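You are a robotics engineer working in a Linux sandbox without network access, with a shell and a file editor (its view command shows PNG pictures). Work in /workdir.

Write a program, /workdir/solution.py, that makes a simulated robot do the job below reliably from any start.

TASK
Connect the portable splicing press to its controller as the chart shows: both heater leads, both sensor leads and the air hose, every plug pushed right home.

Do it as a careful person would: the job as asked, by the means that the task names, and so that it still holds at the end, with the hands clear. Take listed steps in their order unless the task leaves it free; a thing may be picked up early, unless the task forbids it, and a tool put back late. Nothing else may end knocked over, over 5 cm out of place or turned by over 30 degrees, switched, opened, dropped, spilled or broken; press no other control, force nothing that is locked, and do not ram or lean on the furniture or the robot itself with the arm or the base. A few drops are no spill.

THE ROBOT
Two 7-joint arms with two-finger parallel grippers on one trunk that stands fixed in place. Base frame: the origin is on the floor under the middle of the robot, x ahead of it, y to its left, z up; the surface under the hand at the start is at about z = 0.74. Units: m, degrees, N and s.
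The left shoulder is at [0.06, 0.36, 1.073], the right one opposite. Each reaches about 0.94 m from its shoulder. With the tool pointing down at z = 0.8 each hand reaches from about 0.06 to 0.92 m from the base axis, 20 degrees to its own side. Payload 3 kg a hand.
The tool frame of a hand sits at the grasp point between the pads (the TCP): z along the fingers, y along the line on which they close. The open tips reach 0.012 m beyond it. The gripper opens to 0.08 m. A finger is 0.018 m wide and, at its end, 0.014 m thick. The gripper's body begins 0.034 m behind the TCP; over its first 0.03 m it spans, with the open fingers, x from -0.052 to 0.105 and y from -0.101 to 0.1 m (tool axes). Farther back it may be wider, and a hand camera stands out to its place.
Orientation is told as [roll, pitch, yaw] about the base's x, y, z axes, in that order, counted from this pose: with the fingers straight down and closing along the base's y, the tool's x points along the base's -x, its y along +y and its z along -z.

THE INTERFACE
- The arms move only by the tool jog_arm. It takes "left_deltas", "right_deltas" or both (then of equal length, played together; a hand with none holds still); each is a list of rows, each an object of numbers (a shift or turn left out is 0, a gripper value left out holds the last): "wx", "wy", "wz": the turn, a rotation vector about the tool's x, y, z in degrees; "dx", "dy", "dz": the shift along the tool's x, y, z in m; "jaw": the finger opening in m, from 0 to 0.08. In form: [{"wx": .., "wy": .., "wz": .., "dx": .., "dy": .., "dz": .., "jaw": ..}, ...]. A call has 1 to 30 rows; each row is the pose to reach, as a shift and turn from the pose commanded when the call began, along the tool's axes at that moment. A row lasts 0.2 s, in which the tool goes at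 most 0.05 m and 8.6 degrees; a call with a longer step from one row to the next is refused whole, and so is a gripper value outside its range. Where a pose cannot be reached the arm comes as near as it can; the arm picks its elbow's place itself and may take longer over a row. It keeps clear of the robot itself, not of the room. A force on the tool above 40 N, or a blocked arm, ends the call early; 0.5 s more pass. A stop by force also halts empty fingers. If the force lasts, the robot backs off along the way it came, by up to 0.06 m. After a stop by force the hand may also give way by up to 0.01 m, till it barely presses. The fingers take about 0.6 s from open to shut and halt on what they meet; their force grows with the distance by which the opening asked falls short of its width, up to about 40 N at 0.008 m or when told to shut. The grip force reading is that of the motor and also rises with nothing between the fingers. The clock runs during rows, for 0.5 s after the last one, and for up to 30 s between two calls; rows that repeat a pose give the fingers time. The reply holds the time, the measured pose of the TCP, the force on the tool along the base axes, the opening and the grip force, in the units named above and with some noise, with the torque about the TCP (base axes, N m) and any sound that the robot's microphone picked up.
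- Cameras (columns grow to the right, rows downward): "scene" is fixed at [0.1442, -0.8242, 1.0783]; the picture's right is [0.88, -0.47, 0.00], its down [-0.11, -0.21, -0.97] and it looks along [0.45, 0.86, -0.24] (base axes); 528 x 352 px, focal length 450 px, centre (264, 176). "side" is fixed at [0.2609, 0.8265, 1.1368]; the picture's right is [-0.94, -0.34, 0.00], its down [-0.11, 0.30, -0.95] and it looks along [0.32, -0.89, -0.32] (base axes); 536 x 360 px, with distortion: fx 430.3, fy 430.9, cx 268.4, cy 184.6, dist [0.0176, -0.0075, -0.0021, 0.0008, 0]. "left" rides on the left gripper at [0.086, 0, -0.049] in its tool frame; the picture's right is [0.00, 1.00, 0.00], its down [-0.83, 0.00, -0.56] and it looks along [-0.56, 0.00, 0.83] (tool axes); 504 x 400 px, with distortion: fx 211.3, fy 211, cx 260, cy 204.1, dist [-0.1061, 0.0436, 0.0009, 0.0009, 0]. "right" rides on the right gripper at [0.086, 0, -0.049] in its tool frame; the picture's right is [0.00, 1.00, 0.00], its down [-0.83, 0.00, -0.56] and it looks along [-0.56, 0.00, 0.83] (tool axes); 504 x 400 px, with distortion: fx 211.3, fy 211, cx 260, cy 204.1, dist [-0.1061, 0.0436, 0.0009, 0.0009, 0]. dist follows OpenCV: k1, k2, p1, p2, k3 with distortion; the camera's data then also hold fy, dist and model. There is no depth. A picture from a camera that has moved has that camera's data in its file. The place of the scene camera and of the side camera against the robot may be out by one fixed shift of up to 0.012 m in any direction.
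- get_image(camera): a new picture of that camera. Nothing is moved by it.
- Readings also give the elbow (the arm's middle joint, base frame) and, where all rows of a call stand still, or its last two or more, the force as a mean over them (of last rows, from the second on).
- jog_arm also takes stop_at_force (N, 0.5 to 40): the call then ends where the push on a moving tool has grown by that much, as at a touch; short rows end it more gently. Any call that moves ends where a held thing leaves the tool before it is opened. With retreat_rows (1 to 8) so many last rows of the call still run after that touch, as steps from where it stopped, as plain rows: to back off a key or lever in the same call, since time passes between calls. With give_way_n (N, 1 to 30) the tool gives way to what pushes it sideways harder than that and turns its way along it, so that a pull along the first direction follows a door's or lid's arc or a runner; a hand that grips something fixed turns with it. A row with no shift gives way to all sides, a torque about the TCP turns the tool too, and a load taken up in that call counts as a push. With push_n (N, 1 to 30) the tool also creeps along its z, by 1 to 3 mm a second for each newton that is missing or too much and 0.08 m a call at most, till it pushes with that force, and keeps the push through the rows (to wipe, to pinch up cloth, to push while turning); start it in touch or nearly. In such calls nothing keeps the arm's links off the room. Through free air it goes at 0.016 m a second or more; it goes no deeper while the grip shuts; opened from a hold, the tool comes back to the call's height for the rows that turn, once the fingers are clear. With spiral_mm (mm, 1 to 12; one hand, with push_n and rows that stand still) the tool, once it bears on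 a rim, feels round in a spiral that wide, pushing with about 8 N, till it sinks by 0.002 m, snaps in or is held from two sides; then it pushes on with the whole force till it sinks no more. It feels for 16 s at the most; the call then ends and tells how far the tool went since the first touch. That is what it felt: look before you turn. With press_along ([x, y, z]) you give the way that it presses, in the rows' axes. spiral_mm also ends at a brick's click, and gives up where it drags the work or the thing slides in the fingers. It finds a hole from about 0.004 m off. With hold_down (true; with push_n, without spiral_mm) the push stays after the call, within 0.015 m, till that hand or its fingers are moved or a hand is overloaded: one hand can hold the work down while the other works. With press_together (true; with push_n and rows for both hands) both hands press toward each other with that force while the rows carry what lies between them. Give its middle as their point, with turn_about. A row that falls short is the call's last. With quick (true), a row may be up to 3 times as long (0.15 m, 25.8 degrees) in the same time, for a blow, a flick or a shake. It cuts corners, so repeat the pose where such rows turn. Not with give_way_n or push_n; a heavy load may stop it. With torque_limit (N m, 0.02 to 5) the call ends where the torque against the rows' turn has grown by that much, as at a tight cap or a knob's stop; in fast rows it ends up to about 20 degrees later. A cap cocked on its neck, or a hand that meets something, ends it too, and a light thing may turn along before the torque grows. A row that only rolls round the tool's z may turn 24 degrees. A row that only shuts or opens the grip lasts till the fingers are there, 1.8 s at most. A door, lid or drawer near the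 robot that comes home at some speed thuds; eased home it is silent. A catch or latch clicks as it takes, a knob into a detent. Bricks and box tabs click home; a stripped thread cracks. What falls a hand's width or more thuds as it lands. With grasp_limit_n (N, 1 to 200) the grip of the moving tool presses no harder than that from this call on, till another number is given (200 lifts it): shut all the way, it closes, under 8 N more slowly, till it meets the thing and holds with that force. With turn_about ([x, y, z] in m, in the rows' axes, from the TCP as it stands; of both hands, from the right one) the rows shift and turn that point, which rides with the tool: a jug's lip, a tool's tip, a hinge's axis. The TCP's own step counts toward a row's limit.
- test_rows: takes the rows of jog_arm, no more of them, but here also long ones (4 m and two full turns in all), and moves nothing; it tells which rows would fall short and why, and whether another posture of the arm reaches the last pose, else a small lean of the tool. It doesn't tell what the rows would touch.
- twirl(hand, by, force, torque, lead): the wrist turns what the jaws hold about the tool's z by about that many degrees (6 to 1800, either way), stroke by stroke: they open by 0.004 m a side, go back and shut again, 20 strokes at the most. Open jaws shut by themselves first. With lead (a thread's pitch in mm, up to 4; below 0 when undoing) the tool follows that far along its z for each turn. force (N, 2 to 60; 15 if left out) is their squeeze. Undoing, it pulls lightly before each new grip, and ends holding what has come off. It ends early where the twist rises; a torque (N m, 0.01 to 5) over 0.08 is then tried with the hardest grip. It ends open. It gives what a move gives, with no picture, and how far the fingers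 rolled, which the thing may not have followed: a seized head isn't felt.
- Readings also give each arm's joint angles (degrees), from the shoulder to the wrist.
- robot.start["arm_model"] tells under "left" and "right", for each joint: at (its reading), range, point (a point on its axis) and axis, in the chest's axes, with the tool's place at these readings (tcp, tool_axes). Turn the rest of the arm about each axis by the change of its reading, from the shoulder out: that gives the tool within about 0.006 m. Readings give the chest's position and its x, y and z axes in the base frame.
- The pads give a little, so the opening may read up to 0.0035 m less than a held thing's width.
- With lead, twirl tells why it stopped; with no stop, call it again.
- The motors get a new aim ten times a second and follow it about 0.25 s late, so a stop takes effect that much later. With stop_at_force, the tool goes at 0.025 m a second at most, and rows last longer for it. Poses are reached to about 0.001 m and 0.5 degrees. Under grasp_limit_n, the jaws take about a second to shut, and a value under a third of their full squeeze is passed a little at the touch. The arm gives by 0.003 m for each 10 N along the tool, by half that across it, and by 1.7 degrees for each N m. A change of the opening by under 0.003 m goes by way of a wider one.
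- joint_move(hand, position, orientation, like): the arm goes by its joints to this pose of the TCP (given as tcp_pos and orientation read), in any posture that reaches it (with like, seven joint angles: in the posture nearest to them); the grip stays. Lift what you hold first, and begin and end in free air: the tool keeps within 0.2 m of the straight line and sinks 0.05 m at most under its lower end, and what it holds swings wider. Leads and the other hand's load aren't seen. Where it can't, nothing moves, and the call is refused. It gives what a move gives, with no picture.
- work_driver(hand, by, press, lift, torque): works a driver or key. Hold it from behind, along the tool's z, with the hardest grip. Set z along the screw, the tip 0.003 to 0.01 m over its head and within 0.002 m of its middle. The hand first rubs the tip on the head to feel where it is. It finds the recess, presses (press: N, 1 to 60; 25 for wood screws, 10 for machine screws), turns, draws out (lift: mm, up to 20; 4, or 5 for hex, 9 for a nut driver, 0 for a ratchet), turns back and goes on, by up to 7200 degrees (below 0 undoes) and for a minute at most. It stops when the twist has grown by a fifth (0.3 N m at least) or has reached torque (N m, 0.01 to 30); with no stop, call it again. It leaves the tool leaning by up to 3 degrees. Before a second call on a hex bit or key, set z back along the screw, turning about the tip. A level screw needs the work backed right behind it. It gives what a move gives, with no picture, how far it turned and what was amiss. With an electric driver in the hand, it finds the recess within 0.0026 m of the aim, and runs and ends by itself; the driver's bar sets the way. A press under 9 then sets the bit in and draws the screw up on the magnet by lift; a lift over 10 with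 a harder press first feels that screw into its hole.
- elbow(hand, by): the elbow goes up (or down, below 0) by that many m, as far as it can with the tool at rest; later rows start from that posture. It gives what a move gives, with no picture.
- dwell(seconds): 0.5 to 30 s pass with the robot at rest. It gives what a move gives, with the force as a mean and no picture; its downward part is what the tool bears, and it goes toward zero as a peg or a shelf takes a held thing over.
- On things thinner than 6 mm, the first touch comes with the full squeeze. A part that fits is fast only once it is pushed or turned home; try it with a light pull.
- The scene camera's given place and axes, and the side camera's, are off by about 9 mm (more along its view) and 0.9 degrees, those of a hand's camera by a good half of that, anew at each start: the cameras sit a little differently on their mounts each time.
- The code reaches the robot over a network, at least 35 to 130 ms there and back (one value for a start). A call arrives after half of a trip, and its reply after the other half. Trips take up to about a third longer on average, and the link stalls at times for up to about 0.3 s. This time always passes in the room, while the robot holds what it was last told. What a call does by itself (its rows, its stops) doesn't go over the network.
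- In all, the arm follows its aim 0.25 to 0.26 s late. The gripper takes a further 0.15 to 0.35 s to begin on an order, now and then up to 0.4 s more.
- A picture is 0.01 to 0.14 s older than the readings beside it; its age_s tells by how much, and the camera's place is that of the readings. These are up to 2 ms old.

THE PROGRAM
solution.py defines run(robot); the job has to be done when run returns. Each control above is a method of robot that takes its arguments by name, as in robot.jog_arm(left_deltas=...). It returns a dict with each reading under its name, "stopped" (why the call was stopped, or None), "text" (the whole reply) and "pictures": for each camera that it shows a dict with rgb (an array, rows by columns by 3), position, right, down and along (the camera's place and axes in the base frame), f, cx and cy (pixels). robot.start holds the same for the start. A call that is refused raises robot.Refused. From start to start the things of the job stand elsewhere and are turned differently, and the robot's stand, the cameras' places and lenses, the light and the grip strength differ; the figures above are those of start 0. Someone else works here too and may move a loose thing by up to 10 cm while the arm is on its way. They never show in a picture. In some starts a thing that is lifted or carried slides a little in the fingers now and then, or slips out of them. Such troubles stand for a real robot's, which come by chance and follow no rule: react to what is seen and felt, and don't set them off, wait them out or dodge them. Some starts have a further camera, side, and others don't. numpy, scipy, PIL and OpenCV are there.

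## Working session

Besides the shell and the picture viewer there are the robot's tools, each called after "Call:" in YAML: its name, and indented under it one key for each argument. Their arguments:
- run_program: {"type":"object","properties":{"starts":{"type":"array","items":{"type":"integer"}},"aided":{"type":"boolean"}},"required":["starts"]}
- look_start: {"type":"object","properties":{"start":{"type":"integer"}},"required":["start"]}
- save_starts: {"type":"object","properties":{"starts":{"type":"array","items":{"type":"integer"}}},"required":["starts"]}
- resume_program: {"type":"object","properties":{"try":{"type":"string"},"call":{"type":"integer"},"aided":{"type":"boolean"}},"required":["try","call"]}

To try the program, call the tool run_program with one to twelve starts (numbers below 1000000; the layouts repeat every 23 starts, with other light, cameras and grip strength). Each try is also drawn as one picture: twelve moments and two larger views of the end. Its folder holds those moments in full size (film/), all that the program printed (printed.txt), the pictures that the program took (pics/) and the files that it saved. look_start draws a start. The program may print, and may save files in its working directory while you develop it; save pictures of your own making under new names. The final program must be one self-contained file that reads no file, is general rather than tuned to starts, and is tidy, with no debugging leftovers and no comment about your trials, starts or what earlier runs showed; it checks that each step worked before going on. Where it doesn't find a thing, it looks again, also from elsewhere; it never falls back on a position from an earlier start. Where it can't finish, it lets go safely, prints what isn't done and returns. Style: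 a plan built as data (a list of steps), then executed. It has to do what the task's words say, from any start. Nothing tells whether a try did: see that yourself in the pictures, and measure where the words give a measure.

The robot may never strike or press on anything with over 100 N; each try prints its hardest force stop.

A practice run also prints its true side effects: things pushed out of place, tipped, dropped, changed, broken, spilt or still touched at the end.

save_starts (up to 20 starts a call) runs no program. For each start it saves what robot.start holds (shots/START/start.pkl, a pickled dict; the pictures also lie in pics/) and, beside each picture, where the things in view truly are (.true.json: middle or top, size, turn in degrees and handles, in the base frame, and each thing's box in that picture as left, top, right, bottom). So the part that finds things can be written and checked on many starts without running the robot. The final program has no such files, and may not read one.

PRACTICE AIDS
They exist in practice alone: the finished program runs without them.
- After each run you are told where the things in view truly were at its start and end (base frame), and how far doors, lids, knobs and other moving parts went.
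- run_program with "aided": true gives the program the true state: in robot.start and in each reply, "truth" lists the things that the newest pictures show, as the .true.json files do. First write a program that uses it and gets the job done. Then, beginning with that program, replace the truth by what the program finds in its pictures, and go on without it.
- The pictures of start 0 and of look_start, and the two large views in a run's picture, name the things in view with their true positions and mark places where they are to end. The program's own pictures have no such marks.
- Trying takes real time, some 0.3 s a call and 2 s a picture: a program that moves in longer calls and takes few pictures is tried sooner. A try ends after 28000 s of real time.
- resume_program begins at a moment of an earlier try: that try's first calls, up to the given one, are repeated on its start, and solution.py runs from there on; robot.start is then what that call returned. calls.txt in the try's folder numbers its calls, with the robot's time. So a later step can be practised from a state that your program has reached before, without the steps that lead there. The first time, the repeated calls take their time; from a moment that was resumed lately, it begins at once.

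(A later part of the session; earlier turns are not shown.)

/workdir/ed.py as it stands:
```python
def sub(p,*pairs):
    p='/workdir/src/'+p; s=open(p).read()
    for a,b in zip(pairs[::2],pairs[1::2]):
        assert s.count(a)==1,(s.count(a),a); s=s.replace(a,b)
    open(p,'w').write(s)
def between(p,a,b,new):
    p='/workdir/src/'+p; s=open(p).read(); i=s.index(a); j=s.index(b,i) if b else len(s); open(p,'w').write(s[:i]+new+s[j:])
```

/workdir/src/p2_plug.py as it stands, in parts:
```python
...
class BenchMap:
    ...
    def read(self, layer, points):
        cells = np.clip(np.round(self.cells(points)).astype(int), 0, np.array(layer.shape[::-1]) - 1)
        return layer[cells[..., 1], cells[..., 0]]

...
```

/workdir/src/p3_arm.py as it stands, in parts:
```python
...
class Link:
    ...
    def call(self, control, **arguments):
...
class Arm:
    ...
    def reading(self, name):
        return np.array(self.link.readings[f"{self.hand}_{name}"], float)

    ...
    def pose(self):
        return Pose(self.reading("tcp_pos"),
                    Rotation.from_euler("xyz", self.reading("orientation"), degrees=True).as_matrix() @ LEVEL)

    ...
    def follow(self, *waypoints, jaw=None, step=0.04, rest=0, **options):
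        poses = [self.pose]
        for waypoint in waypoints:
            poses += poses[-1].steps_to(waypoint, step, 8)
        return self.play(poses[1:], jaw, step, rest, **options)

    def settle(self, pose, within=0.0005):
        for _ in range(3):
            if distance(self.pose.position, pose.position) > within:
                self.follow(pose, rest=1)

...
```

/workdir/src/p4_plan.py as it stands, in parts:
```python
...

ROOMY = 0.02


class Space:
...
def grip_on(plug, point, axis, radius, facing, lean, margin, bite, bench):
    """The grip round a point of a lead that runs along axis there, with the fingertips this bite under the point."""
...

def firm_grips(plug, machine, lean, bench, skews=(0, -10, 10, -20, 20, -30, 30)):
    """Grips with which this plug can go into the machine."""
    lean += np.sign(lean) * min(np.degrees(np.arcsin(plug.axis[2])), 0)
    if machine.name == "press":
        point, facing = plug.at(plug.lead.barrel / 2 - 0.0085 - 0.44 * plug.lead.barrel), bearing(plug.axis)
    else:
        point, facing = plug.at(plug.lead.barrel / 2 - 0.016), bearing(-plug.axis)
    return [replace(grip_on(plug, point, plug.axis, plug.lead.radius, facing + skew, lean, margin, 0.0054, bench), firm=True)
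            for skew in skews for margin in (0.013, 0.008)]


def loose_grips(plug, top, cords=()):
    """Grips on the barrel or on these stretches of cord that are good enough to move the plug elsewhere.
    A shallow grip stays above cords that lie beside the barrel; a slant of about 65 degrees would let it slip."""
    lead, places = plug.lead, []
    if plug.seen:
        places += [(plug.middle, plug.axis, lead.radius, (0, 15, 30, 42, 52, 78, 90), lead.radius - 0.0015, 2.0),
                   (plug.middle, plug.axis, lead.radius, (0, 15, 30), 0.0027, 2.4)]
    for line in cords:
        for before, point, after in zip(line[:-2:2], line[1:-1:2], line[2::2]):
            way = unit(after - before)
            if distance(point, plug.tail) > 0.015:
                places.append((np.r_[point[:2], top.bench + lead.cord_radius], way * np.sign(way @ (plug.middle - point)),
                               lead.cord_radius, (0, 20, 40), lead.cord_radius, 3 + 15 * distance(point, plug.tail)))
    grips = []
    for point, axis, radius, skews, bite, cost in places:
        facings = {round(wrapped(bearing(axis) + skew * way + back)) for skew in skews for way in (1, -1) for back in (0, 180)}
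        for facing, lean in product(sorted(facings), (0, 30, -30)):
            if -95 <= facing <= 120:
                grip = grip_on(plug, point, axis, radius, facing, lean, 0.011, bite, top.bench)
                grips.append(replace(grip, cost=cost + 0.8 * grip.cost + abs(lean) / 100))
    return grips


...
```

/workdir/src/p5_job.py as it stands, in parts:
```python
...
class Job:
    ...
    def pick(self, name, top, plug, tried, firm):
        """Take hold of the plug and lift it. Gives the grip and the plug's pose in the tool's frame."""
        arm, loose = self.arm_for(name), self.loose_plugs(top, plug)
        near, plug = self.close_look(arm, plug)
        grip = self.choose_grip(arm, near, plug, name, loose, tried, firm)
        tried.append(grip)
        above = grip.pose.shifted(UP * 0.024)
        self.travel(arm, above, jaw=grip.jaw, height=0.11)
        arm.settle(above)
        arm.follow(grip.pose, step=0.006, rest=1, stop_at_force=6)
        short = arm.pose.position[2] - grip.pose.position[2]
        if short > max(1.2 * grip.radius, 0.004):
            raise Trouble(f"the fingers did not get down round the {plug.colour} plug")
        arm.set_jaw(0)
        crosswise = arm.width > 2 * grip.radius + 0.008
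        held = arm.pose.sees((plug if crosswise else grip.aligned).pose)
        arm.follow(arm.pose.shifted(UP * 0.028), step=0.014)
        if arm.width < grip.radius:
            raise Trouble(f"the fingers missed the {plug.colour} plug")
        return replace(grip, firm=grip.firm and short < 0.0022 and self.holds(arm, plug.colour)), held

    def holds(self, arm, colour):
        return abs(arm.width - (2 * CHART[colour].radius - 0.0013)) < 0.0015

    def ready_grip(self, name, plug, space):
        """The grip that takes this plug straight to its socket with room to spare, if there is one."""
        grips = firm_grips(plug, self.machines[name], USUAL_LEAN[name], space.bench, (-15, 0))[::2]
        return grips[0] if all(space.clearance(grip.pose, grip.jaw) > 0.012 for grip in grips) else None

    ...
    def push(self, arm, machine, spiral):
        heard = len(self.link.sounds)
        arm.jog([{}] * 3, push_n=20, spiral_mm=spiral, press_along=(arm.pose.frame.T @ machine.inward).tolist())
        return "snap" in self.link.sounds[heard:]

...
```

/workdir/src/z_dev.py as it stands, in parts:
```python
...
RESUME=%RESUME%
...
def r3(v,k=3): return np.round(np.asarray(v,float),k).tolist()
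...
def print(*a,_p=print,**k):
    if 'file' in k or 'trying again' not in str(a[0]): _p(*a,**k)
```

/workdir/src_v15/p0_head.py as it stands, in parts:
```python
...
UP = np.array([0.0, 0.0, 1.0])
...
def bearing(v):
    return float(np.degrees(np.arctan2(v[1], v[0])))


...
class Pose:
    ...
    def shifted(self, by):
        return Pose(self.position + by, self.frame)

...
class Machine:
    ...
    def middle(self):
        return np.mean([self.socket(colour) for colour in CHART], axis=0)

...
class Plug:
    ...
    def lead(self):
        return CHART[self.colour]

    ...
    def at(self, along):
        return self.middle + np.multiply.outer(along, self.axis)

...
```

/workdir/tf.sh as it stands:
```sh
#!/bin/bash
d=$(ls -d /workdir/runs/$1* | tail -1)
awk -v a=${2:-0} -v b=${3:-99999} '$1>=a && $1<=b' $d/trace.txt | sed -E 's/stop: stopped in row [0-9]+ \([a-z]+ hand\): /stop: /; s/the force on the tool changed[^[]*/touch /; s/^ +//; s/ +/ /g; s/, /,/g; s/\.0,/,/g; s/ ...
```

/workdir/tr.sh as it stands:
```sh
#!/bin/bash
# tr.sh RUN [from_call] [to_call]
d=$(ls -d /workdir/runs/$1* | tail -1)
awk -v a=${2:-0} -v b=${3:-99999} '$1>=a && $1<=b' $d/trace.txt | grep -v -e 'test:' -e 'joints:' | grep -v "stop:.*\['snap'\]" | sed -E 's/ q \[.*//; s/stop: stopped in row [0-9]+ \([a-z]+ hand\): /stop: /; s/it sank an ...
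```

```bash
cd /workdir && cat src/p1_cam.py src/z_dev.py; cat mk.py ed.py
```

```text
# ---------------------------------------------------------------- cameras

class View:
    """A hand camera's picture; mount is the correction of its given place (m) and axes (degrees)."""

    def __init__(self, picture, hand, mount, fingers=()):
        self.picture, self.hand, self.fingers, self.rgb = picture, hand, list(fingers), picture["rgb"]
        given = axes(picture["along"], picture["right"])
        self.eye = np.array(picture["position"], float) + given @ mount[:3]
        self.frame = given @ turn(mount[3:])
        self.focal = np.array([picture["f"], picture.get("fy", picture["f"])], float)
        self.centre = np.array([picture["cx"], picture["cy"]], float)
        self.dist = np.array(picture.get("dist", np.zeros(5)), float)

    def remounted(self, mount):
        return View(self.picture, self.hand, mount, self.fingers)

    def project(self, points):
        """Pixels of points in the base frame; far outside the picture for those behind the lens."""
        c = (np.asarray(points, float) - self.eye) @ self.frame
        depth = np.maximum(c[..., 2], 1e-3)
        x, y = np.clip(c[..., 0] / depth, -4, 4), np.clip(c[..., 1] / depth, -4, 4)
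        k1, k2, p1, p2, k3 = self.dist
        r = x * x + y * y
        bounded = np.minimum(r, 3.0)
        gain = 1 + bounded * (k1 + bounded * (k2 + bounded * k3))
        bent = np.stack([x * gain + 2 * p1 * x * y + p2 * (r + 2 * x * x),
                         y * gain + p1 * (r + 2 * y * y) + 2 * p2 * x * y], axis=-1)
        return bent * self.focal + self.centre

    def rays(self, pixels):
        matrix = np.array([[self.focal[0], 0, self.centre[0]], [0, self.focal[1], self.centre[1]], [0, 0, 1]])
        flat = cv2.undistortPointsIter(np.asarray(pixels, float).reshape(-1, 1, 2), matrix, self.dist, None, None,
                                       (cv2.TERM_CRITERIA_COUNT, 30, 0)).reshape(-1, 2)
        return unit(np.c_[flat, np.ones(len(flat))] @ self.frame.T)

    def at_height(self, pixels, z):
        rays = self.rays(pixels)
        return self.eye + rays * ((z - self.eye[2]) / np.minimum(rays[:, 2], -1e-3))[:, None]

    def sample(self, image, pixels, blend=cv2.INTER_LINEAR):
        pixels = pixels.astype(np.float32)
        return cv2.remap(image, pixels[..., 0], pixels[..., 1], blend)

    def shows(self, pixels, border=3):
        height, width = self.rgb.shape[:2]
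        return ((pixels >= border) & (pixels < [width - border, height - border])).all(axis=-1)


def plane_grid(middle, across, down, columns, rows, pitch):
    a, b = np.meshgrid((np.arange(columns) - (columns - 1) / 2) * pitch, (np.arange(rows) - (rows - 1) / 2) * pitch)
    return middle + a[..., None] * across + b[..., None] * down


# ---------------------------------------------------------------- finding the machines

def socket_template(name, colour, pitch, blur):
    """A socket on its panel: dark hole, bright ring, grey flange with four bright screws. The blur is a
    covariance in the panel's plane."""
    half, fine = int(0.014 / pitch), 3
    line = np.arange(-(half + 6) * fine, (half + 6) * fine + 1) * pitch / fine
    x, y = np.meshgrid(line, line)
    r = np.hypot(x, y)
    face = np.where(r < CHART[colour].pin_radius + 0.0002, 0.1, np.where(r < 0.0097, 1.0, 0.42))
    face[np.hypot(abs(x) - 0.0103, abs(y) - 0.0103) < 0.0012] = 0.9
    face[np.maximum(abs(x), abs(y)) > 0.013] = 1.05 if name == "controller" else 0.3 if colour == "blue" else 0.8
    u, v = np.meshgrid(*[2 * np.pi * np.fft.fftfreq(len(line), pitch / fine)] * 2)
    spread = blur + np.eye(2) * pitch ** 2 / 12
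    soft = np.fft.ifft2(np.fft.fft2(face) * np.exp(-(spread[0, 0] * u * u + 2 * spread[0, 1] * u * v + spread[1, 1] * v * v) / 2))
    return soft.real[6 * fine:-6 * fine:fine, 6 * fine:-6 * fine:fine].astype(np.float32)


def match_socket(view, machine, colour, reach):
    """Pixel and match score of one socket, searched within reach of where it should be."""
    pitch, middle = 0.0007, machine.socket(colour)
    if not view.shows(view.project(middle), 8):
        return None, 0.0
    across, down = machine.face_axes()
    scale = (view.project(middle + 0.001 * np.array([across, down])) - view.project(middle)) / 0.001
    template = socket_template(machine.name, colour, pitch, 0.8 ** 2 * np.linalg.inv(scale @ scale.T + np.eye(2)))
    size = len(template) + 2 * int(reach / pitch)
    grid = plane_grid(middle, across, down, size, size, pitch)
    patch = view.sample(view.rgb, view.project(grid), cv2.INTER_CUBIC).astype(np.float32).mean(axis=2)
    scores = cv2.matchTemplate(patch, template, cv2.TM_CCOEFF_NORMED)
    j, i = np.unravel_index(scores.argmax(), scores.shape)
    if min(i, j) == 0 or max(i, j) == len(scores) - 1:
        return None, 0.0

    def summit(before, top, after):
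        return 0.5 * (before - after) / min(before - 2 * top + after, -1e-9) - (len(scores) - 1) / 2

    shift = (i + summit(*scores[j, i - 1:i + 2])) * across + (j + summit(*scores[j - 1:j + 2, i])) * down
    return view.project(middle + pitch * shift), float(scores[j, i])


def match_sockets(view, machine, reach, least=0.75):
    """The sockets that show clearly, as {colour: pixel}."""
    found = {colour: match_socket(view, machine, colour, reach) for colour in CHART}
    return {colour: pixel for colour, (pixel, score) in found.items() if score > least}


def socket_candidates(view, name, bench):
    """Pixels of everything that looks like a socket of this machine, with match scores."""
    pitch, grey, found = 0.0013, view.rgb.astype(np.float32).mean(axis=2), []
    if name == "press":
        planes = [(np.array([x, view.eye[1], bench + 0.09]), np.cross(UP, heading(yaw)), UP, 700, 260)
                  for x in np.arange(0.56, 0.9, 0.07) for yaw in (-14, 0, 14) if x > view.eye[0] + 0.06]
    else:
        planes = [(np.array([0.75, view.eye[1], bench + 0.061]), heading(90), heading(0), 700, 400)]
    templates = [socket_template(name, colour, pitch, np.diag([0.0012, 0.0018]) ** 2) for colour in ("red", "blue", "green")]
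    for middle, across, down, columns, rows in planes:
        pixels = view.project(plane_grid(middle, across, down, columns, rows, pitch))
        flat = view.sample(grey, pixels)
        flat += np.random.default_rng(0).normal(0, 2, flat.shape).astype(np.float32)
        scores = np.max([cv2.matchTemplate(flat, template, cv2.TM_CCOEFF_NORMED) for template in templates], axis=0)
        half = (rows - len(scores)) // 2
        for j, i in np.argwhere((scores > 0.5) & (scores == cv2.dilate(scores, np.ones((9, 9))))):
            found.append((float(scores[j, i]), pixels[j + half, i + half]))
    kept = []
    for score, pixel in sorted(found, key=lambda f: -f[0]):
        if len(kept) < 30 and all(distance(pixel, other) > 4 for _, other in kept):
            kept.append((score, pixel))
    return np.array([k[0] for k in kept]), np.array([k[1] for k in kept])


def place_machine(view, guess, pixels, free_height):
    """The machine's place that best explains these socket pixels, and the worst miss in pixels."""
    def moved(x):
        return Machine(guess.name, guess.origin + np.r_[x[:2], x[3] * free_height] / 1000, guess.yaw + x[2])

    def misses(x):
        return np.concatenate([view.project(moved(x).socket(c)) - p for c, p in pixels.items()] + [x * 0.003])

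    fit = least_squares(misses, np.zeros(4), diff_step=None)
    return moved(fit.x), float(abs(fit.fun[:-4]).max())


def find_machine(view, name, bench, needed=5, free_height=True):
    """Search a whole picture for the machine's pattern of sockets."""
    scores, pixels = socket_candidates(view, name, bench)
    if len(scores) < needed:
        return None
    layout = np.array(list(SOCKETS[name].values()), float)
    spots = [view.at_height(pixels, bench + z) for z in layout[:, 2]]
    guesses = []
    for i, j in ((0, 4), (0, 3), (1, 4), (1, 3), (0, 2), (2, 4), (0, 1), (1, 2), (2, 3), (3, 4)):
        span = spots[i][:, None] - spots[j][None]
        length = layout[i, 1] - layout[j, 1]
        fits = (abs(np.linalg.norm(span[..., :2], axis=2) - length) < 0.008 + 0.07 * length) & (span[..., 1] > 0.7 * length)
        for a, b in np.argwhere(fits):
            yaw = bearing(span[a, b]) - 90
            origin = (spots[i][a] + spots[j][b]) / 2 - turn(UP * yaw) @ (layout[i] + layout[j]) / 2
            guess = Machine(name, origin, yaw)
            apart = np.linalg.norm(view.project(guess.pose.world(layout))[:, None] - pixels, axis=2)
            guesses.append(((scores * np.exp(-(apart / 5) ** 2)).max(axis=1).sum(), guess))
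    best, best_score = None, 0.0
    for _, machine in sorted(guesses, key=lambda g: -g[0])[:8]:
        for reach in (0.012, 0.004):
            seen = match_sockets(view, machine, reach)
            if len(seen) < 2:
                break
            machine, miss = place_machine(view, machine, seen, free_height)
        if len(seen) >= needed and miss < 1.5 and abs(machine.origin[2] - bench) < 0.04:
            score = sum(match_socket(view, machine, colour, 0.003)[1] for colour in seen)
            if score > best_score:
                best, best_score = machine, score
    return best


def calibrate(sightings, machines):
    """Fit both camera mounts, the bench height and the machines' places to all socket sightings."""
    hands, names = ("left", "right"), list(machines)

    def unpack(x):
        mounts = {hand: x[6 * k:6 * k + 6] * [1e-3, 1e-3, 1e-3, 0.1, 0.1, 0.1] for k, hand in enumerate(hands)}
        placed = {}
        for k, name in enumerate(names):
            dx, dy, yaw = x[13 + 3 * k:16 + 3 * k]
            origin = np.r_[machines[name].origin[:2] + [dx / 1000, dy / 1000], BENCH_Z + x[12] / 1000]
            placed[name] = Machine(name, origin, machines[name].yaw + yaw)
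        return mounts, placed

    def misses(x):
        mounts, placed = unpack(x)
        rows = [x[:13] * 0.015, x[13:] * 1e-4]
        for view, name, pixels in sightings:
            seen = view.remounted(mounts[view.hand]).project([placed[name].socket(c) for c in pixels])
            rows.append((seen - list(pixels.values())).ravel())
        return np.concatenate(rows)

    fit = least_squares(misses, np.zeros(13 + 3 * len(names)), loss="soft_l1", f_scale=0.4)
    return *unpack(fit.x), float(np.median(abs(fit.fun[len(fit.x):])))



import pickle, time, traceback
RESUME=%RESUME%
ONLY=%ONLY%
LOG=[]; TR=open('trace.txt','w'); N=[RESUME['n'] if RESUME else 0]; JOB=[None]; TAG=['']
def note(*a):
    print('%4d %6.1f'%(N[0],JOB[0].link.readings['time']),*a,file=TR,flush=True)
def r3(v,k=3): return np.round(np.asarray(v,float),k).tolist()
def state():
    j=JOB[0]
    return dict(n=N[0],machines={k:(m.origin.tolist(),float(m.yaw)) for k,m in j.machines.items()},mounts={h:a.mount.tolist() for h,a in j.arms.items()},seated=sorted(j.seated),parked=sorted(j.parked))
_call=Link.call
def call(self,control,**k):
    t0=self.readings['time']; q0='hand' in k and r3(self.readings[k['hand']+'_joint angles'],0); N[0]+=1; r=_call(self,control,**k)
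    if control=='get_image':
        p=r['pictures'][k['camera']]
        LOG.append(dict(state(),tag=TAG[0],hand=k['camera'],pic={a:b for a,b in p.items() if a!='rgb'},read={a:b for a,b in self.readings.items() if a not in('pictures','text','truth')},truth=r.get('truth')))
    if control=='joint_move': note('   joints:',k['hand'],q0,'->',r3(r[k['hand']+'_joint angles'],0),'%.1fs'%(r['time']-t0))
    if control=='test_rows' and 'every row is in reach' not in r['text']: note('   test:',r['text'][:150].replace('\n',' '))
    if r.get('stopped') or 'heard' in r['text']:
        h='left' if 'left_deltas' in k else 'right'
        note('   stop:',str(r.get('stopped'))[:110],re.findall('heard: (.*)',r['text']),r[h+'_tcp_pos'],r[h+'_ft_force'])
    return r
Link.call=call
def wrap(cls,name,before=None,after=None):
    f=getattr(cls,name)
    def g(self,*a,**k):
        if before: before(self,*a,**k)
        try: r=f(self,*a,**k)
        except Trouble as t:
            if not getattr(t,'told',0): note('  TROUBLE',name,t); t.told=1
            raise
        if after: after(self,r,*a,**k)
        return r
    g.__name__=name; setattr(cls,name,g)
def pl(p): return '%s %s %.0f'%(p.colour,r3(p.middle[:2]),bearing(p.axis))+' UNSEEN'*(not p.seen)+(' PITCH %.0f z%.0f'%(np.degrees(np.arcsin(p.axis[2])),(p.middle[2]-0.74-p.lead.radius)*1e3) if abs(p.axis[2])>1e-6 else '')
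def gr(g,p): return 'firm' *g.firm+' r%.1f t%.0f face %.0f skew %.0f lean %.0f jaw %.0f cost %.1f'%(g.radius*1e3,g.tips*1e3,g.facing,wrapped(g.facing-bearing(p.axis),180),np.degrees(np.arcsin(g.pose.frame[:,2]@heading(g.facing))),g.jaw*1e3,g.cost)
def tag(t): TAG[0]=t
wrap(Job,'look_down',lambda s,name,*a:tag('over'))
wrap(Job,'inspect',lambda s,name,*a:tag('inspect'),lambda s,r,name:note('  seated',len(s.seated)))
wrap(Job,'caught_lead',None,lambda s,r,name:r and note('  caught',name,r))
wrap(Job,'tip_back',None,lambda s,_,a,r:note('  tipped',a.hand,r3(a.reading('ft_force'),0),r3(a.pose.position-r.position)))
def kt0(s,v,name): CUR2['m']=s.machines[name]
def kt(s,r,v,name):
    a,b=CUR2['m'],s.machines[name]
    if a is not b: note('  MOVED',name,r3((b.origin-a.origin)*1e3,1),'%.1f'%(b.yaw-a.yaw))
CUR2={}
wrap(Job,'keep_track',kt0,kt)
wrap(Job,'close_look',lambda s,arm,p,*a:tag('close '+p.colour))
wrap(Job,'choose_grip',None,lambda s,g,arm,top,p,*a:note('  grip',pl(p),gr(g,p),[(t['tilt'],round((t['centre'][2]-.74-p.lead.radius)*1e3)) for t in LOG[-1]['truth'] or [] if 'plug' in t['name'] and t['name'].startswith(p.colour) and distance(t['centre'],p.middle)<0.03]))
wrap(Job,'pick',None,lambda s,r,name,*a:note('  picked firm=%s w %.1f'%(r[0].firm,s.arms[HAND_FOR[name]].width*1e3),r3(r[1].position*1e3,1)))
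wrap(Job,'lay_down',None,lambda s,r,name,*a:note('  laid',r3(s.arms[HAND_FOR[name]].pose.position[:2]),'face %.0f'%bearing(-s.arms[HAND_FOR[name]].pose.frame[:,0])))
def ins(s,r,name,c,held,*_):
    a=s.arms[HAND_FOR[name]]; m=s.machines[name]; d=a.pose.world(held.position)-m.socket(c)
    note('  insert',r,'off(mm) lat/up/in',r3([d@v*1e3 for v in(*m.face_axes(),m.inward)],1),'w %.1f'%(a.width*1e3),'q',r3(a.reading('joint angles'),0))
CUR={}
def probe(s,name,c,held,what):
    a=s.arms[HAND_FOR[name]]; tag(what+' '+c); a.look(); l=LOG[-1]; l['held']=(held.position,held.frame); lead=CHART[c]
    T=[t for t in l['truth'] or [] if t['name'].startswith(c) and 'plug' in t['name']]
    if not T: return
    t=min(T,key=lambda t:distance(t['centre'],a.pose.position)); d=held.local(a.pose.local(t['centre']))*1e3+[0,0,lead.barrel*500-1.5]
    note('   %s up/lat/fwd'%what,r3(d,0),'tilt',t['tilt'])
def ins0(s,name,c,held,*_): CUR.update(name=name,c=c,held=held); probe(s,name,c,held,'lifted')
wrap(Job,'insert',ins0,ins)
wrap(Job,'push',lambda s,arm,m,sp:sp>1 and probe(s,*CUR.values(),'mouth'),lambda s,r,*a:r or probe(s,*CUR.values(),'jam'))
for _n in('travel','find_plug','let_go'): wrap(Job,_n)
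def run(robot):
    job=JOB[0]=Job(robot); plan=PLAN; t0=time.time(); bad=[]
    if RESUME:
        job.machines={k:Machine(k,np.array(o),y) for k,(o,y) in RESUME['machines'].items()}; job.seated=set(RESUME['seated']); job.parked=set(RESUME['parked'])
        for h,m in RESUME['mounts'].items(): job.arms[h].mount=np.array(m)
    try:
        for k,(step,*a) in enumerate(PLAN):
            if (RESUME and k<RESUME['step']) or (ONLY and k>=ONLY): continue
            if step.__name__=='connect' and tuple(a) in job.seated: continue
            note('STEP',k,step.__name__,*[x for x in a if isinstance(x,str)]); LOG.append(dict(state(),step=k))
            try: getattr(job,step.__name__)(*a)
            except Trouble as t: note('FAILED',t); print('FAILED',k,t); bad.append(k)
            if bad: break
    except Exception: print(traceback.format_exc()[-900:])
    finally:
        note('END'); print('seated',len(job.seated),'pops',job.link.sounds.count('pop'),'real %.0f'%(time.time()-t0))
        pickle.dump(LOG,open('log.pkl','wb'))
def print(*a,_p=print,**k):
    if 'file' in k or 'trying again' not in str(a[0]): _p(*a,**k)
"""mk.py [final] [only=N] [resume=RUN:STEP]"""
import sys,glob,pickle
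src=''.join(open(f).read() for f in sorted(glob.glob('/workdir/src/p[0-9]_*.py')))
o=dict(a.split('=') for a in sys.argv[1:] if '=' in a); res=None
if 'resume' in o:
    r,k=o['resume'].split(':'); L=pickle.load(open(sorted(glob.glob('/workdir/runs/%s*'%r))[-1]+'/log.pkl','rb'))
    res=[l for l in L if l.get('step')==int(k)][0]; print('resume at call',res['n'])
if 'final' not in sys.argv:
    src+=open('/workdir/src/z_dev.py').read().replace('%RESUME%',repr(res)).replace('%ONLY%',o.get('only','0'))
    if 'extra' in o: src+=open('/workdir/src/'+o['extra']).read()
open('/workdir/solution.py','w').write(src); compile(src,'s','exec')
def sub(p,*pairs):
    p='/workdir/src/'+p; s=open(p).read()
    for a,b in zip(pairs[::2],pairs[1::2]):
        assert s.count(a)==1,(s.count(a),a); s=s.replace(a,b)
    open(p,'w').write(s)
def between(p,a,b,new):
    p='/workdir/src/'+p; s=open(p).read(); i=s.index(a); j=s.index(b,i) if b else len(s); open(p,'w').write(s[:i]+new+s[j:])
```

```bash
cd /workdir && cp -r src src_v18 && python - <<'E'
from ed import *
between('p4_plan.py','def firm_grips','def loose_grips','''def firm_grips(plug, machine, lean, bench, skews=(0, -10, 10, -20, 20, -30, 30)):
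    """Grips with which this plug can go into the machine; a shallow one stays above cords beside the barrel."""
    lean += np.sign(lean) * min(np.degrees(np.arcsin(plug.axis[2])), 0)
    if machine.name == "press":
        point, facing = plug.at(plug.lead.barrel / 2 - 0.0085 - 0.44 * plug.lead.barrel), bearing(plug.axis)
    else:
        point, facing = plug.at(plug.lead.barrel / 2 - 0.016), bearing(-plug.axis)
    grips = []
    for skew, (bite, cost), margin in product(skews, ((DEEP, 0), (SHALLOW, 0.3)), (0.013, 0.008)):
        grip = grip_on(plug, point, plug.axis, plug.lead.radius, facing + skew, lean, margin, bite, bench)
        grips.append(replace(grip, firm=True, cost=grip.cost + cost))
    return grips


''')
sub('p4_plan.py','ROOMY = 0.02\n','ROOMY = 0.02\nDEEP, SHALLOW = 0.0054, 0.0027\n','(0, 15, 30), 0.0027, 2.4)','(0, 15, 30), SHALLOW, 2.4)')
sub('p5_job.py','(-15, 0))[::2]','(-15, 0))[::4]',
'return replace(grip, firm=grip.firm and short < 0.0022 and self.holds(arm, plug.colour)), held',
'''bite = plug.middle[2] - near.bench - grip.tips - short
        return replace(grip, firm=grip.firm and bite > 0.0015 and self.holds(arm, plug.colour)), held''')
E
ls runs | tail -15; ./tr.sh 017_start32 | sed -n '/STEP 9/,$p' | cut -c1-170 | head -50
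```

```text
015_start62
016_start32
017_start23
017_start27
017_start29
017_start31
017_start32
017_start33
017_start34
017_start45
017_start53
017_start59
017_start61
017_start62
018_start29
178 STEP 9 connect controller red
189 grip red [0.689,-0.265] -80 firm r10.0 t5 face 100 skew 0 lean -31 jaw 33 cost 0.7 [(90,0)]
196 picked firm=True w 18.5 [11.6,0.2,18.8]
197 lifted up/lat/fwd [-0.0,0.0,1.0] tilt 90
203 mouth up/lat/fwd [0.0,-0.0,1.0] tilt 1
204 insert True [-0.1,0.4,-0.8] w 18.5
206 STEP 10 connect controller black
217 grip blue [0.768,-0.247] -99 r8.0 t2 face 3 skew -78 lean 30 jaw 80 cost 5.5 [(90,0)]
223 TROUBLE pick the fingers missed the blue plug
239 TROUBLE close_look the blue plug is not where it was
255 TROUBLE close_look the blue plug is not where it was
271 TROUBLE choose_grip there is no room to grip the blue plug
288 TROUBLE choose_grip there is no room to grip the blue plug
304 TROUBLE close_look the blue plug is not where it was
320 TROUBLE choose_grip there is no room to grip the blue plug
336 TROUBLE close_look the blue plug is not where it was
351 TROUBLE close_look the blue plug is not where it was
366 TROUBLE close_look the blue plug is not where it was
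368 FAILED the black plug would not go into the controller
368 END
```

```bash
cd /workdir && for s in 23 27 29 31 32 33 34 45 53 59 61 62; do grep -h -A3 "grip " runs/017_start$s/trace.txt | awk -v s=$s '/ grip /{g=$0} /TROUBLE pick/{print s, "MISS", g, $0; g=""} /picked/{ if (g!="") print s,"OK", g, "w",$6; g=""}' ; done | grep -v " firm r" | sed -E 's/ +[0-9]+\.[0-9] +grip//; s/\[\([^]]*\]//; s/ +/ /g; s/TROUBLE pick the fingers//' | awk '{print}' | grep -E "skew -?(7[0-9]|8[0-9]|9[0-9]|10[0-9])" | cut -c1-150
```

```text
27 MISS 111 blue [0.711, 0.288] 100 r8.0 t2 face -2 skew 78 lean 30 jaw 80 cost 11.9 118 187.0  missed the blue plug
27 OK 129 blue [0.739, 0.275] 92 r8.0 t2 face -10 skew 78 lean 30 jaw 80 cost 6.4 w 40.6
31 OK 38 blue [0.664, 0.206] 84 r8.0 t2 face -18 skew 78 lean 30 jaw 80 cost 5.4 w 39.7
32 MISS 217 blue [0.768, -0.247] -99 r8.0 t2 face 3 skew -78 lean 30 jaw 80 cost 5.5 223 379.5  missed the blue plug
34 OK 277 red [0.609, -0.234] -94 r10.0 t2 face 8 skew -78 lean 0 jaw 80 cost 6.4 w 46.4
34 OK 297 red [0.616, -0.232] -94 r10.0 t2 face -16 skew 78 lean 0 jaw 80 cost 7.5 w 55.8
45 OK 40 blue [0.728, 0.18] 97 r8.0 t2 face -5 skew 78 lean 30 jaw 80 cost 5.4 w 40.6
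45 OK 326 red [0.616, -0.177] -86 r10.0 t2 face 16 skew -78 lean 30 jaw 80 cost 8.2 w 46.6
53 OK 314 yellow [0.73, -0.243] -89 r7.0 t2 face 13 skew -78 lean 30 jaw 80 cost 5.3 w 40.1
61 OK 151 green [0.519, 0.221] 85 r7.0 t2 face -17 skew 78 lean -30 jaw 80 cost 5.4 w 36.8
```

```bash
cd /workdir && cat sh.py | head -30; ./tf.sh 017_start32 2>/dev/null | sed -n '/STEP 10/,$p' | cut -c1-200 | head -12; python sh.py 017_start32 208 213 216 226 231 235
```

```text
"""sh.py RUN [call...]  : shows the hand pictures nearest after these calls"""
import sys
from tl import *
ims=[]
for a in sys.argv[1:]:
    if '_' in a: L=pics(a); continue
    l=next(l for l in L if l['n']>=int(a)); im=cv2.imread(l['file'])[::-1,::-1,::-1].copy()[30:]
    cv2.putText(im,'%d %s %s'%(l['n'],l['hand'][0],l['tag']),(5,im.shape[0]-8),0,0.6,(255,0,255),2); ims.append(im)
save('a',grid(ims,4 if len(ims)>6 else 3 if len(ims)>4 else 2))
206 355.9 STEP 10 connect controller black
212 364.6 test: right  row 1 (row 1: the arm is stretched; short by 0.017 m and 4.0 degrees; no clear posture reaches the last pos
213 364.6 test: right  row 1 (row 1: the arm is stretched; short by 0.017 m and 6.0 degrees; no clear posture reaches the last pos
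217 368.4 grip blue [0.768,-0.247] -99 r8.0 t2 face 3 skew -78 lean 30 jaw 80 cost 5.5 [(90,0)]
223 379.5 TROUBLE pick the fingers missed the blue plug
231 389.4 test: right  row 1 (row 1: the arm is stretched; short by 0.032 m and 7.0 degrees; no clear posture reaches the last pos
232 389.4 test: right  row 1 (row 1: the arm is stretched; short by 0.006 m and 1.0 degrees; no clear posture reaches the last pos
233 389.4 test: right  row 1 (row 1: the arm is stretched; short by 0.004 m and 1.0 degrees; no clear posture reaches the last pos
239 394.9 TROUBLE close_look the blue plug is not where it was
247 405.4 test: right  row 1 (row 1: the arm is stretched; short by 0.032 m and 7.0 degrees; no clear posture reaches the last pos
248 405.4 test: right  row 1 (row 1: the arm is stretched; short by 0.006 m and 1.0 degrees; no clear posture reaches the last pos
249 405.4 test: right  row 1 (row 1: the arm is stretched; short by 0.004 m and 1.0 degrees; no clear posture reaches the last pos
```

View /workdir/v/a.png

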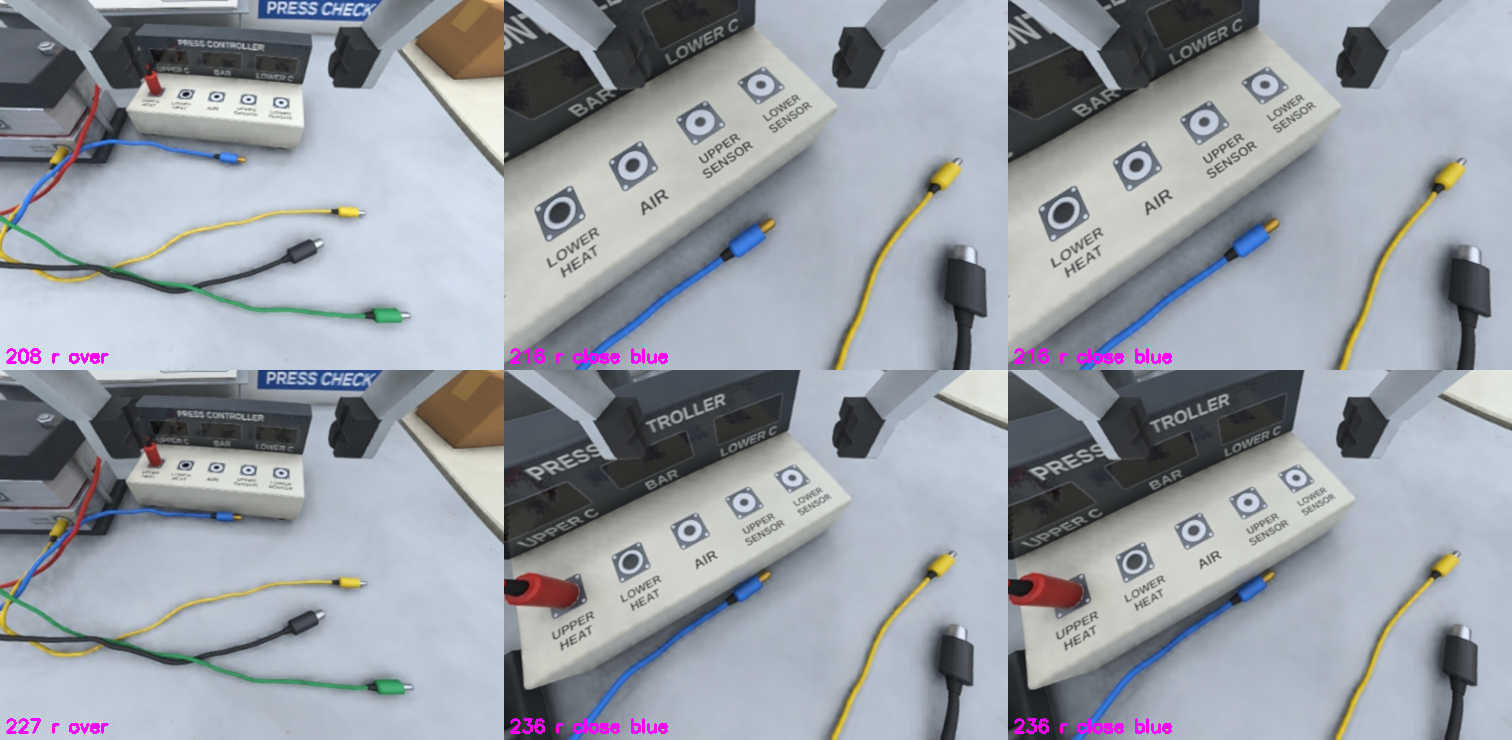

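```bash
cd /workdir && ./tr.sh 017_start31 | sed -n '/STEP 12/,$p' | cut -c1-170 | head -60; echo; ./tr.sh 017_start62 | cut -c1-170 | head -24
```

```text
321 STEP 12 connect controller green
331 grip green [0.455,-0.267] -81 firm r7.0 t2 face 89 skew -10 lean -39 jaw 32 cost 0.1 [(90,0)]
338 picked firm=True w 12.6 [11.4,0.9,21.0]
339 lifted up/lat/fwd [-0.0,-0.0,3.0] tilt 91
346 mouth up/lat/fwd [-0.0,-1.0,3.0] tilt 1
347 insert True [0.3,-0.5,-2.5] w 12.5
349 STEP 13 connect controller yellow
351 TROUBLE travel the arm fell short of its goal
361 grip yellow [0.557,-0.383] -115 firm r7.0 t2 face 55 skew -10 lean -39 jaw 32 cost 0.1 [(90,0)]
365 picked firm=True w 13.0 [11.5,1.3,20.9]
366 lifted up/lat/fwd [-0.0,-2.0,2.0] tilt 90
373 mouth up/lat/fwd [-0.0,-1.0,2.0] tilt 1
375 jam up/lat/fwd [1.0,-1.0,2.0] tilt 1
381 mouth up/lat/fwd [0.0,-2.0,2.0] tilt 2
383 jam up/lat/fwd [-0.0,-2.0,2.0] tilt 2
384 insert False [0.7,1.1,-36.6] w 13.0
387 TROUBLE travel the arm fell short of its goal
417 TROUBLE close_look the yellow plug is not where it was
446 TROUBLE close_look the yellow plug is not where it was
486 TROUBLE close_look the yellow plug is not where it was
515 TROUBLE close_look the yellow plug is not where it was
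544 TROUBLE close_look the yellow plug is not where it was
563 grip yellow [0.696,-0.234] -52 UNSEEN r2.2 t1 face -37 skew 15 lean 30 jaw 16 cost 5.2 []
566 stop: touch [] [0.6203,-0.1434,0.7589] [-0.3,0.0,2.8]
568 TROUBLE pick the fingers missed the yellow plug
588 grip yellow [0.699,-0.234] -38 UNSEEN r2.2 t1 face -26 skew 12 lean 30 jaw 26 cost 5.7 []
596 TROUBLE pick the fingers missed the yellow plug
608 grip yellow [0.667,-0.342] -91 r7.0 t2 face 59 skew -30 lean 30 jaw 44 cost 5.0 [(90,0)]
616 picked firm=False w 12.6 [11.9,-4.1,4.1]
621 stop: touch [] [0.5246,-0.3889,0.7583] [0.2,0.3,-0.5]
623 laid [0.525,-0.388] face 85
633 grip yellow [0.526,-0.387] -110 firm r7.0 t2 face 70 skew 0 lean -39 jaw 27 cost 0.0 [(90,0)]
638 picked firm=True w 12.6 [10.1,0.3,20.3]
639 lifted up/lat/fwd [1.0,-0.0,1.0] tilt 90
646 mouth up/lat/fwd [-0.0,-0.0,1.0] tilt 1
648 jam up/lat/fwd [0.0,-0.0,0.0] tilt 1
654 mouth up/lat/fwd [-1.0,-0.0,0.0] tilt 1
656 jam up/lat/fwd [0.0,-0.0,2.0] tilt 1
657 insert False [1.1,1.3,-37.8] w 12.6
663 laid [0.531,-0.377] face 85
663 FAILED the yellow plug would not go into the controller
663 END

0 STEP 0 survey controller
10 STEP 1 survey press
22 STEP 2 calibrate
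22 STEP 3 free_leads
27 caught controller blue
40 grip blue [0.669,0.162] 102 r8.0 t2 face 60 skew -42 lean 30 jaw 58 cost 3.2 [(90,0)]
47 picked firm=False w 14.5 [-10.9,0.2,17.2]
51 stop: touch [] [0.8325,-0.1296,0.8645] [-0.6,0.0,0.0]
52 tipped right [-14.0,3.0,3.0] [0.035,-0.002,0.001]
73 STEP 4 connect press yellow
89 TROUBLE close_look the yellow plug is not where it was
106 TROUBLE close_look the yellow plug is not where it was
123 TROUBLE close_look the yellow plug is not where it was
140 TROUBLE close_look the yellow plug is not where it was
158 TROUBLE close_look the yellow plug is not where it was
175 TROUBLE close_look the yellow plug is not where it was
192 TROUBLE close_look the yellow plug is not where it was
209 TROUBLE close_look the yellow plug is not where it was
226 TROUBLE close_look the yellow plug is not where it was
242 TROUBLE close_look the yellow plug is not where it was
244 FAILED the yellow plug would not go into the press
244 END
```

```bash
cd /workdir && sed -n '/STEP 13/,$p' runs/017_start31/trace.txt | cut -c1-220 | head -22; python sh.py 017_start31 352 373 375 383 389 400 017_start62 75 88
```

```text
 349  605.3 STEP 13 connect controller yellow
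 351  607.6   TROUBLE travel the arm fell short of its goal
 353  616.6    joints: right [56.0, 30.0, -49.0, 129.0, -4.0, -20.0, 32.0] -> [16.0, -4.0, -4.0, 137.0, -1.0, 46.0, 13.0] 2.3s
 361  622.0   grip yellow [0.557, -0.383] -115 firm r7.0 t2 face 55 skew -10 lean -39 jaw 32 cost 0.1 [(90, 0)]
 365  630.7   picked firm=True w 13.0 [11.5, 1.3, 20.9]
 366  630.7    lifted up/lat/fwd [-0.0, -2.0, 2.0] tilt 90
 373  647.4    mouth up/lat/fwd [-0.0, -1.0, 2.0] tilt 1
 375  660.0    jam up/lat/fwd [1.0, -1.0, 2.0] tilt 1
 381  664.7    mouth up/lat/fwd [0.0, -2.0, 2.0] tilt 2
 383  677.3    jam up/lat/fwd [-0.0, -2.0, 2.0] tilt 2
 384  678.5   insert False off(mm) lat/up/in [0.7, 1.1, -36.6] w 13.0 q [37.0, 43.0, -33.0, 126.0, -3.0, -31.0, 30.0]
 387  680.3   TROUBLE travel the arm fell short of its goal
 391  690.3    joints: right [113.0, 18.0, -101.0, 136.0, 23.0, 50.0, -4.0] -> [17.0, -3.0, -5.0, 137.0, -0.0, 46.0, 13.0] 4.1s
 404  707.0    test: right hand would fall short: row 1 (row 1: the arm is stretched; short by 0.131 m and 29.0 degrees; no clear posture reaches the last pose from here)
 405  707.0    test: right hand would fall short: row 1 (row 1: the arm is stretched; short by 0.123 m and 43.0 degrees; no clear posture reaches the last pose from here)
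 406  707.0    test: right hand would fall short: row 1 (row 1: the arm is stretched; short by 0.125 m and 43.0 degrees; no clear posture reaches the last pose from here)
 407  707.0    test: right hand would fall short: row 1 (row 1: the arm is stretched; short by 0.105 m and 24.0 degrees; no clear posture reaches the last pose from here)
 408  707.0    test: right hand would fall short: row 1 (row 1: the arm is stretched; short by 0.101 m and 40.0 degrees; no clear posture reaches the last pose from here)
 409  707.0    test: right hand would fall short: row 1 (row 1: the arm is stretched; short by 0.101 m and 40.0 degrees; no clear posture reaches the last pose from here)
 410  707.0    test: right hand would fall short: row 1 (row 1: the arm is stretched; short by 0.117 m and 14.0 degrees; no clear posture reaches the last pose from here)
 411  707.0    test: right hand would fall short: row 1 (row 1: the arm is stretched; short by 0.115 m and 34.0 degrees; no clear posture reaches the last pose from here)
 412  707.0    test: right hand would fall short: row 1 (row 1: the arm is stretched; short by 0.115 m and 35.0 degrees; no clear posture reaches the last pose from here)
```

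View /workdir/v/a.png

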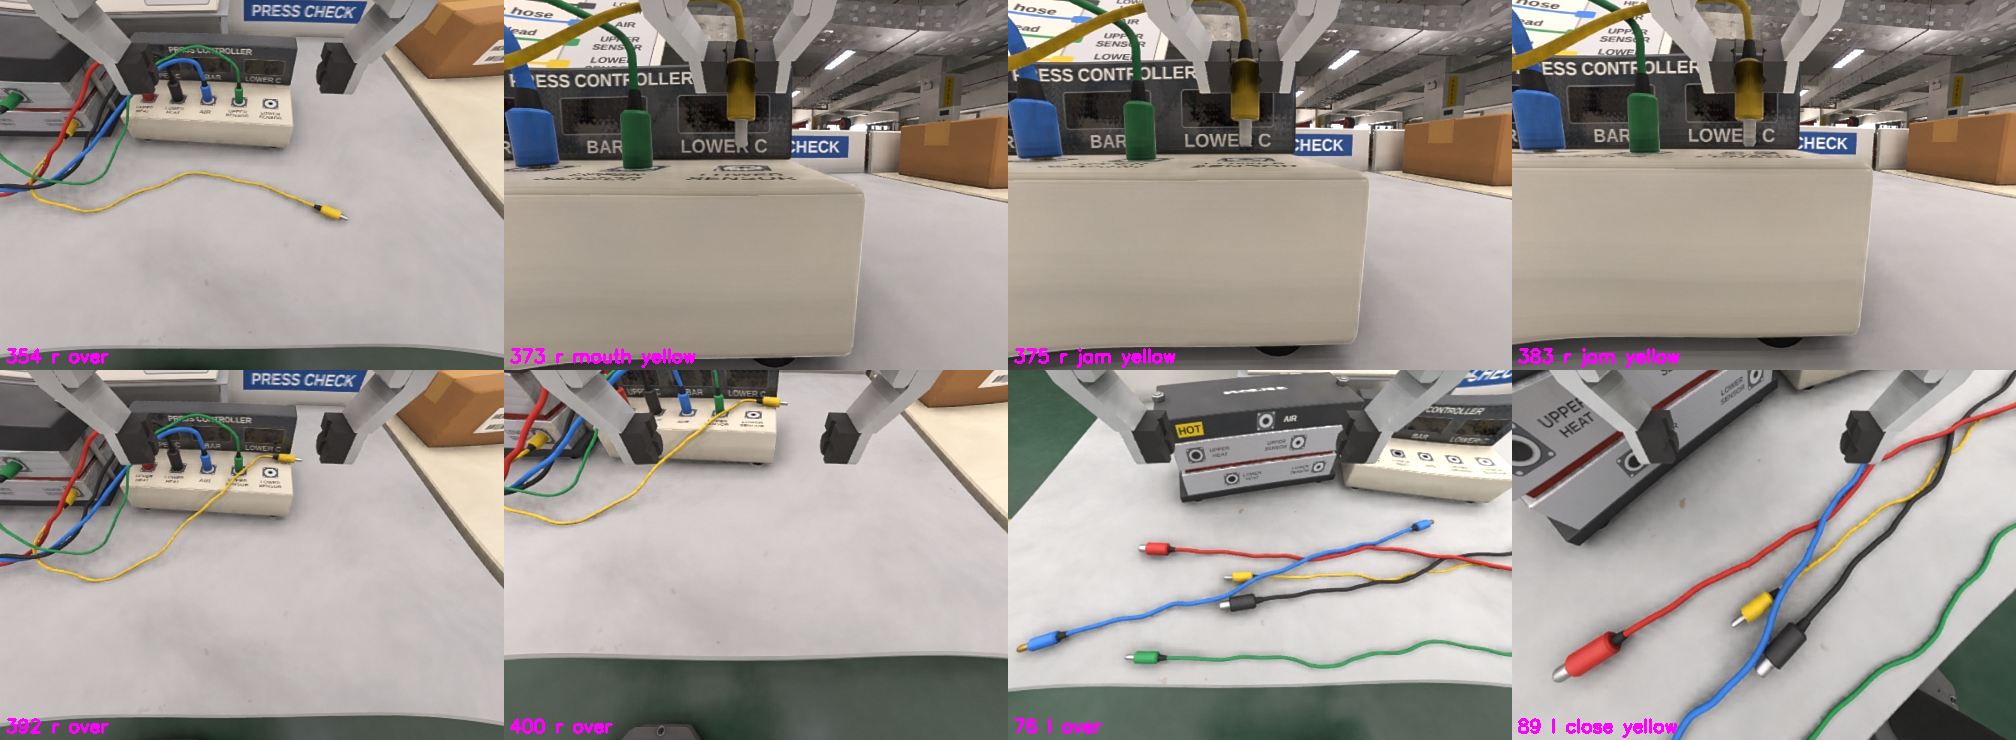

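```bash
cd /workdir && for d in runs/017_start*; do echo -n "${d: -2}: "; grep "  insert " $d/trace.txt | sed -E 's/.*insert (T|F)[a-z]+ .* q \[([^]]*)\]/\1 \2/; s/\.0//g' | awk -F'[ ,]+' '{printf "%s%s ", ($1=="F"?"F":""), $7}'; echo; done; sed -n '372,376p' runs/017_start31/calls.txt | cut -c1-600; ./tr.sh 017_start23 | grep -B5 "insert False" | cut -c1-170
```

```text
23: -6 -4 -12 -0 -2 F-31 
27: 1 7 1 7 7 -25 -9 -16 -20 -23 
29: 10 11 -3 11 16 21 -25 -29 -31 -32 
31: 4 6 -10 6 -4 -34 -22 44 -33 F-31 F-31 
32: 13 14 -1 13 3 -18 
33: 7 8 -0 9 2 22 15 -9 -19 -22 
34: 12 10 -6 10 -2 
45: 11 10 -3 11 4 -11 -18 13 -22 -22 
53: 22 21 2 20 -1 -10 -14 -20 -22 -26 
59: 10 9 -1 13 3 -19 -12 -18 -22 -27 
61: -1 0 -17 25 F-22 -9 31 45 -23 47 45 
62: 
372 647.4 s jog_arm
373 647.5 s get_image
374 660.0 s jog_arm
375 660.1 s get_image
376 661.2 s jog_arm
398 stop: SANK [] [0.6999,-0.0929,0.8341] [0.3,0.3,0.4]
399 jam up/lat/fwd [-0.0,-2.0,5.0] tilt 4
403 mouth up/lat/fwd [0.0,-2.0,5.0] tilt 4
404 stop: SANK [] [0.7012,-0.0929,0.8339] [-0.9,-0.5,0.1]
405 jam up/lat/fwd [1.0,-2.0,5.0] tilt 3
406 insert False [2.8,1.1,-38.4] w 18.1
```

```bash
cd /workdir && cat > src/e9.py <<'E'

def run(robot):
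    job=JOB[0]=Job(robot)
    job.machines={k:Machine(k,np.array(o),y) for k,(o,y) in RESUME['machines'].items()}; job.seated=set(RESUME['seated'])
    a=job.arms['right']; m=job.machines['controller']
    def s(w): print(w,r3(a.reading('joint angles'),0),r3(a.reading('elbow')),r3(a.pose.position,4),a.link.readings['time'])
    s('start'); mouth=a.pose
    a.follow(a.pose.shifted(UP*0.02),step=0.01,rest=1); s('up')
    for by in (-0.05,-0.05,-0.1):
        r=job.link.call('elbow',hand='right',by=by); s('elbow'); print(r['text'][:160].replace('\n',' | '))
    a.follow(mouth,step=0.006,rest=1,stop_at_force=5); s('mouth'); a.settle(mouth); s('settled')
    print(job.push(a,m,6)); s('pushed'); print(job.link.readings['text'][:300])
E
python mk.py resume=017_start31:13 extra=e9.py; python - <<'E'
import re
print(open('/workdir/runs/017_start31/calls.txt').read()[:100])
E
```

```text
resume at call 349
1 2.8 s jog_arm
2 2.8 s get_image
3 5.2 s jog_arm
4 5.2 s get_image
5 7.6 s jog_arm
6 7.7 s get_imag
```

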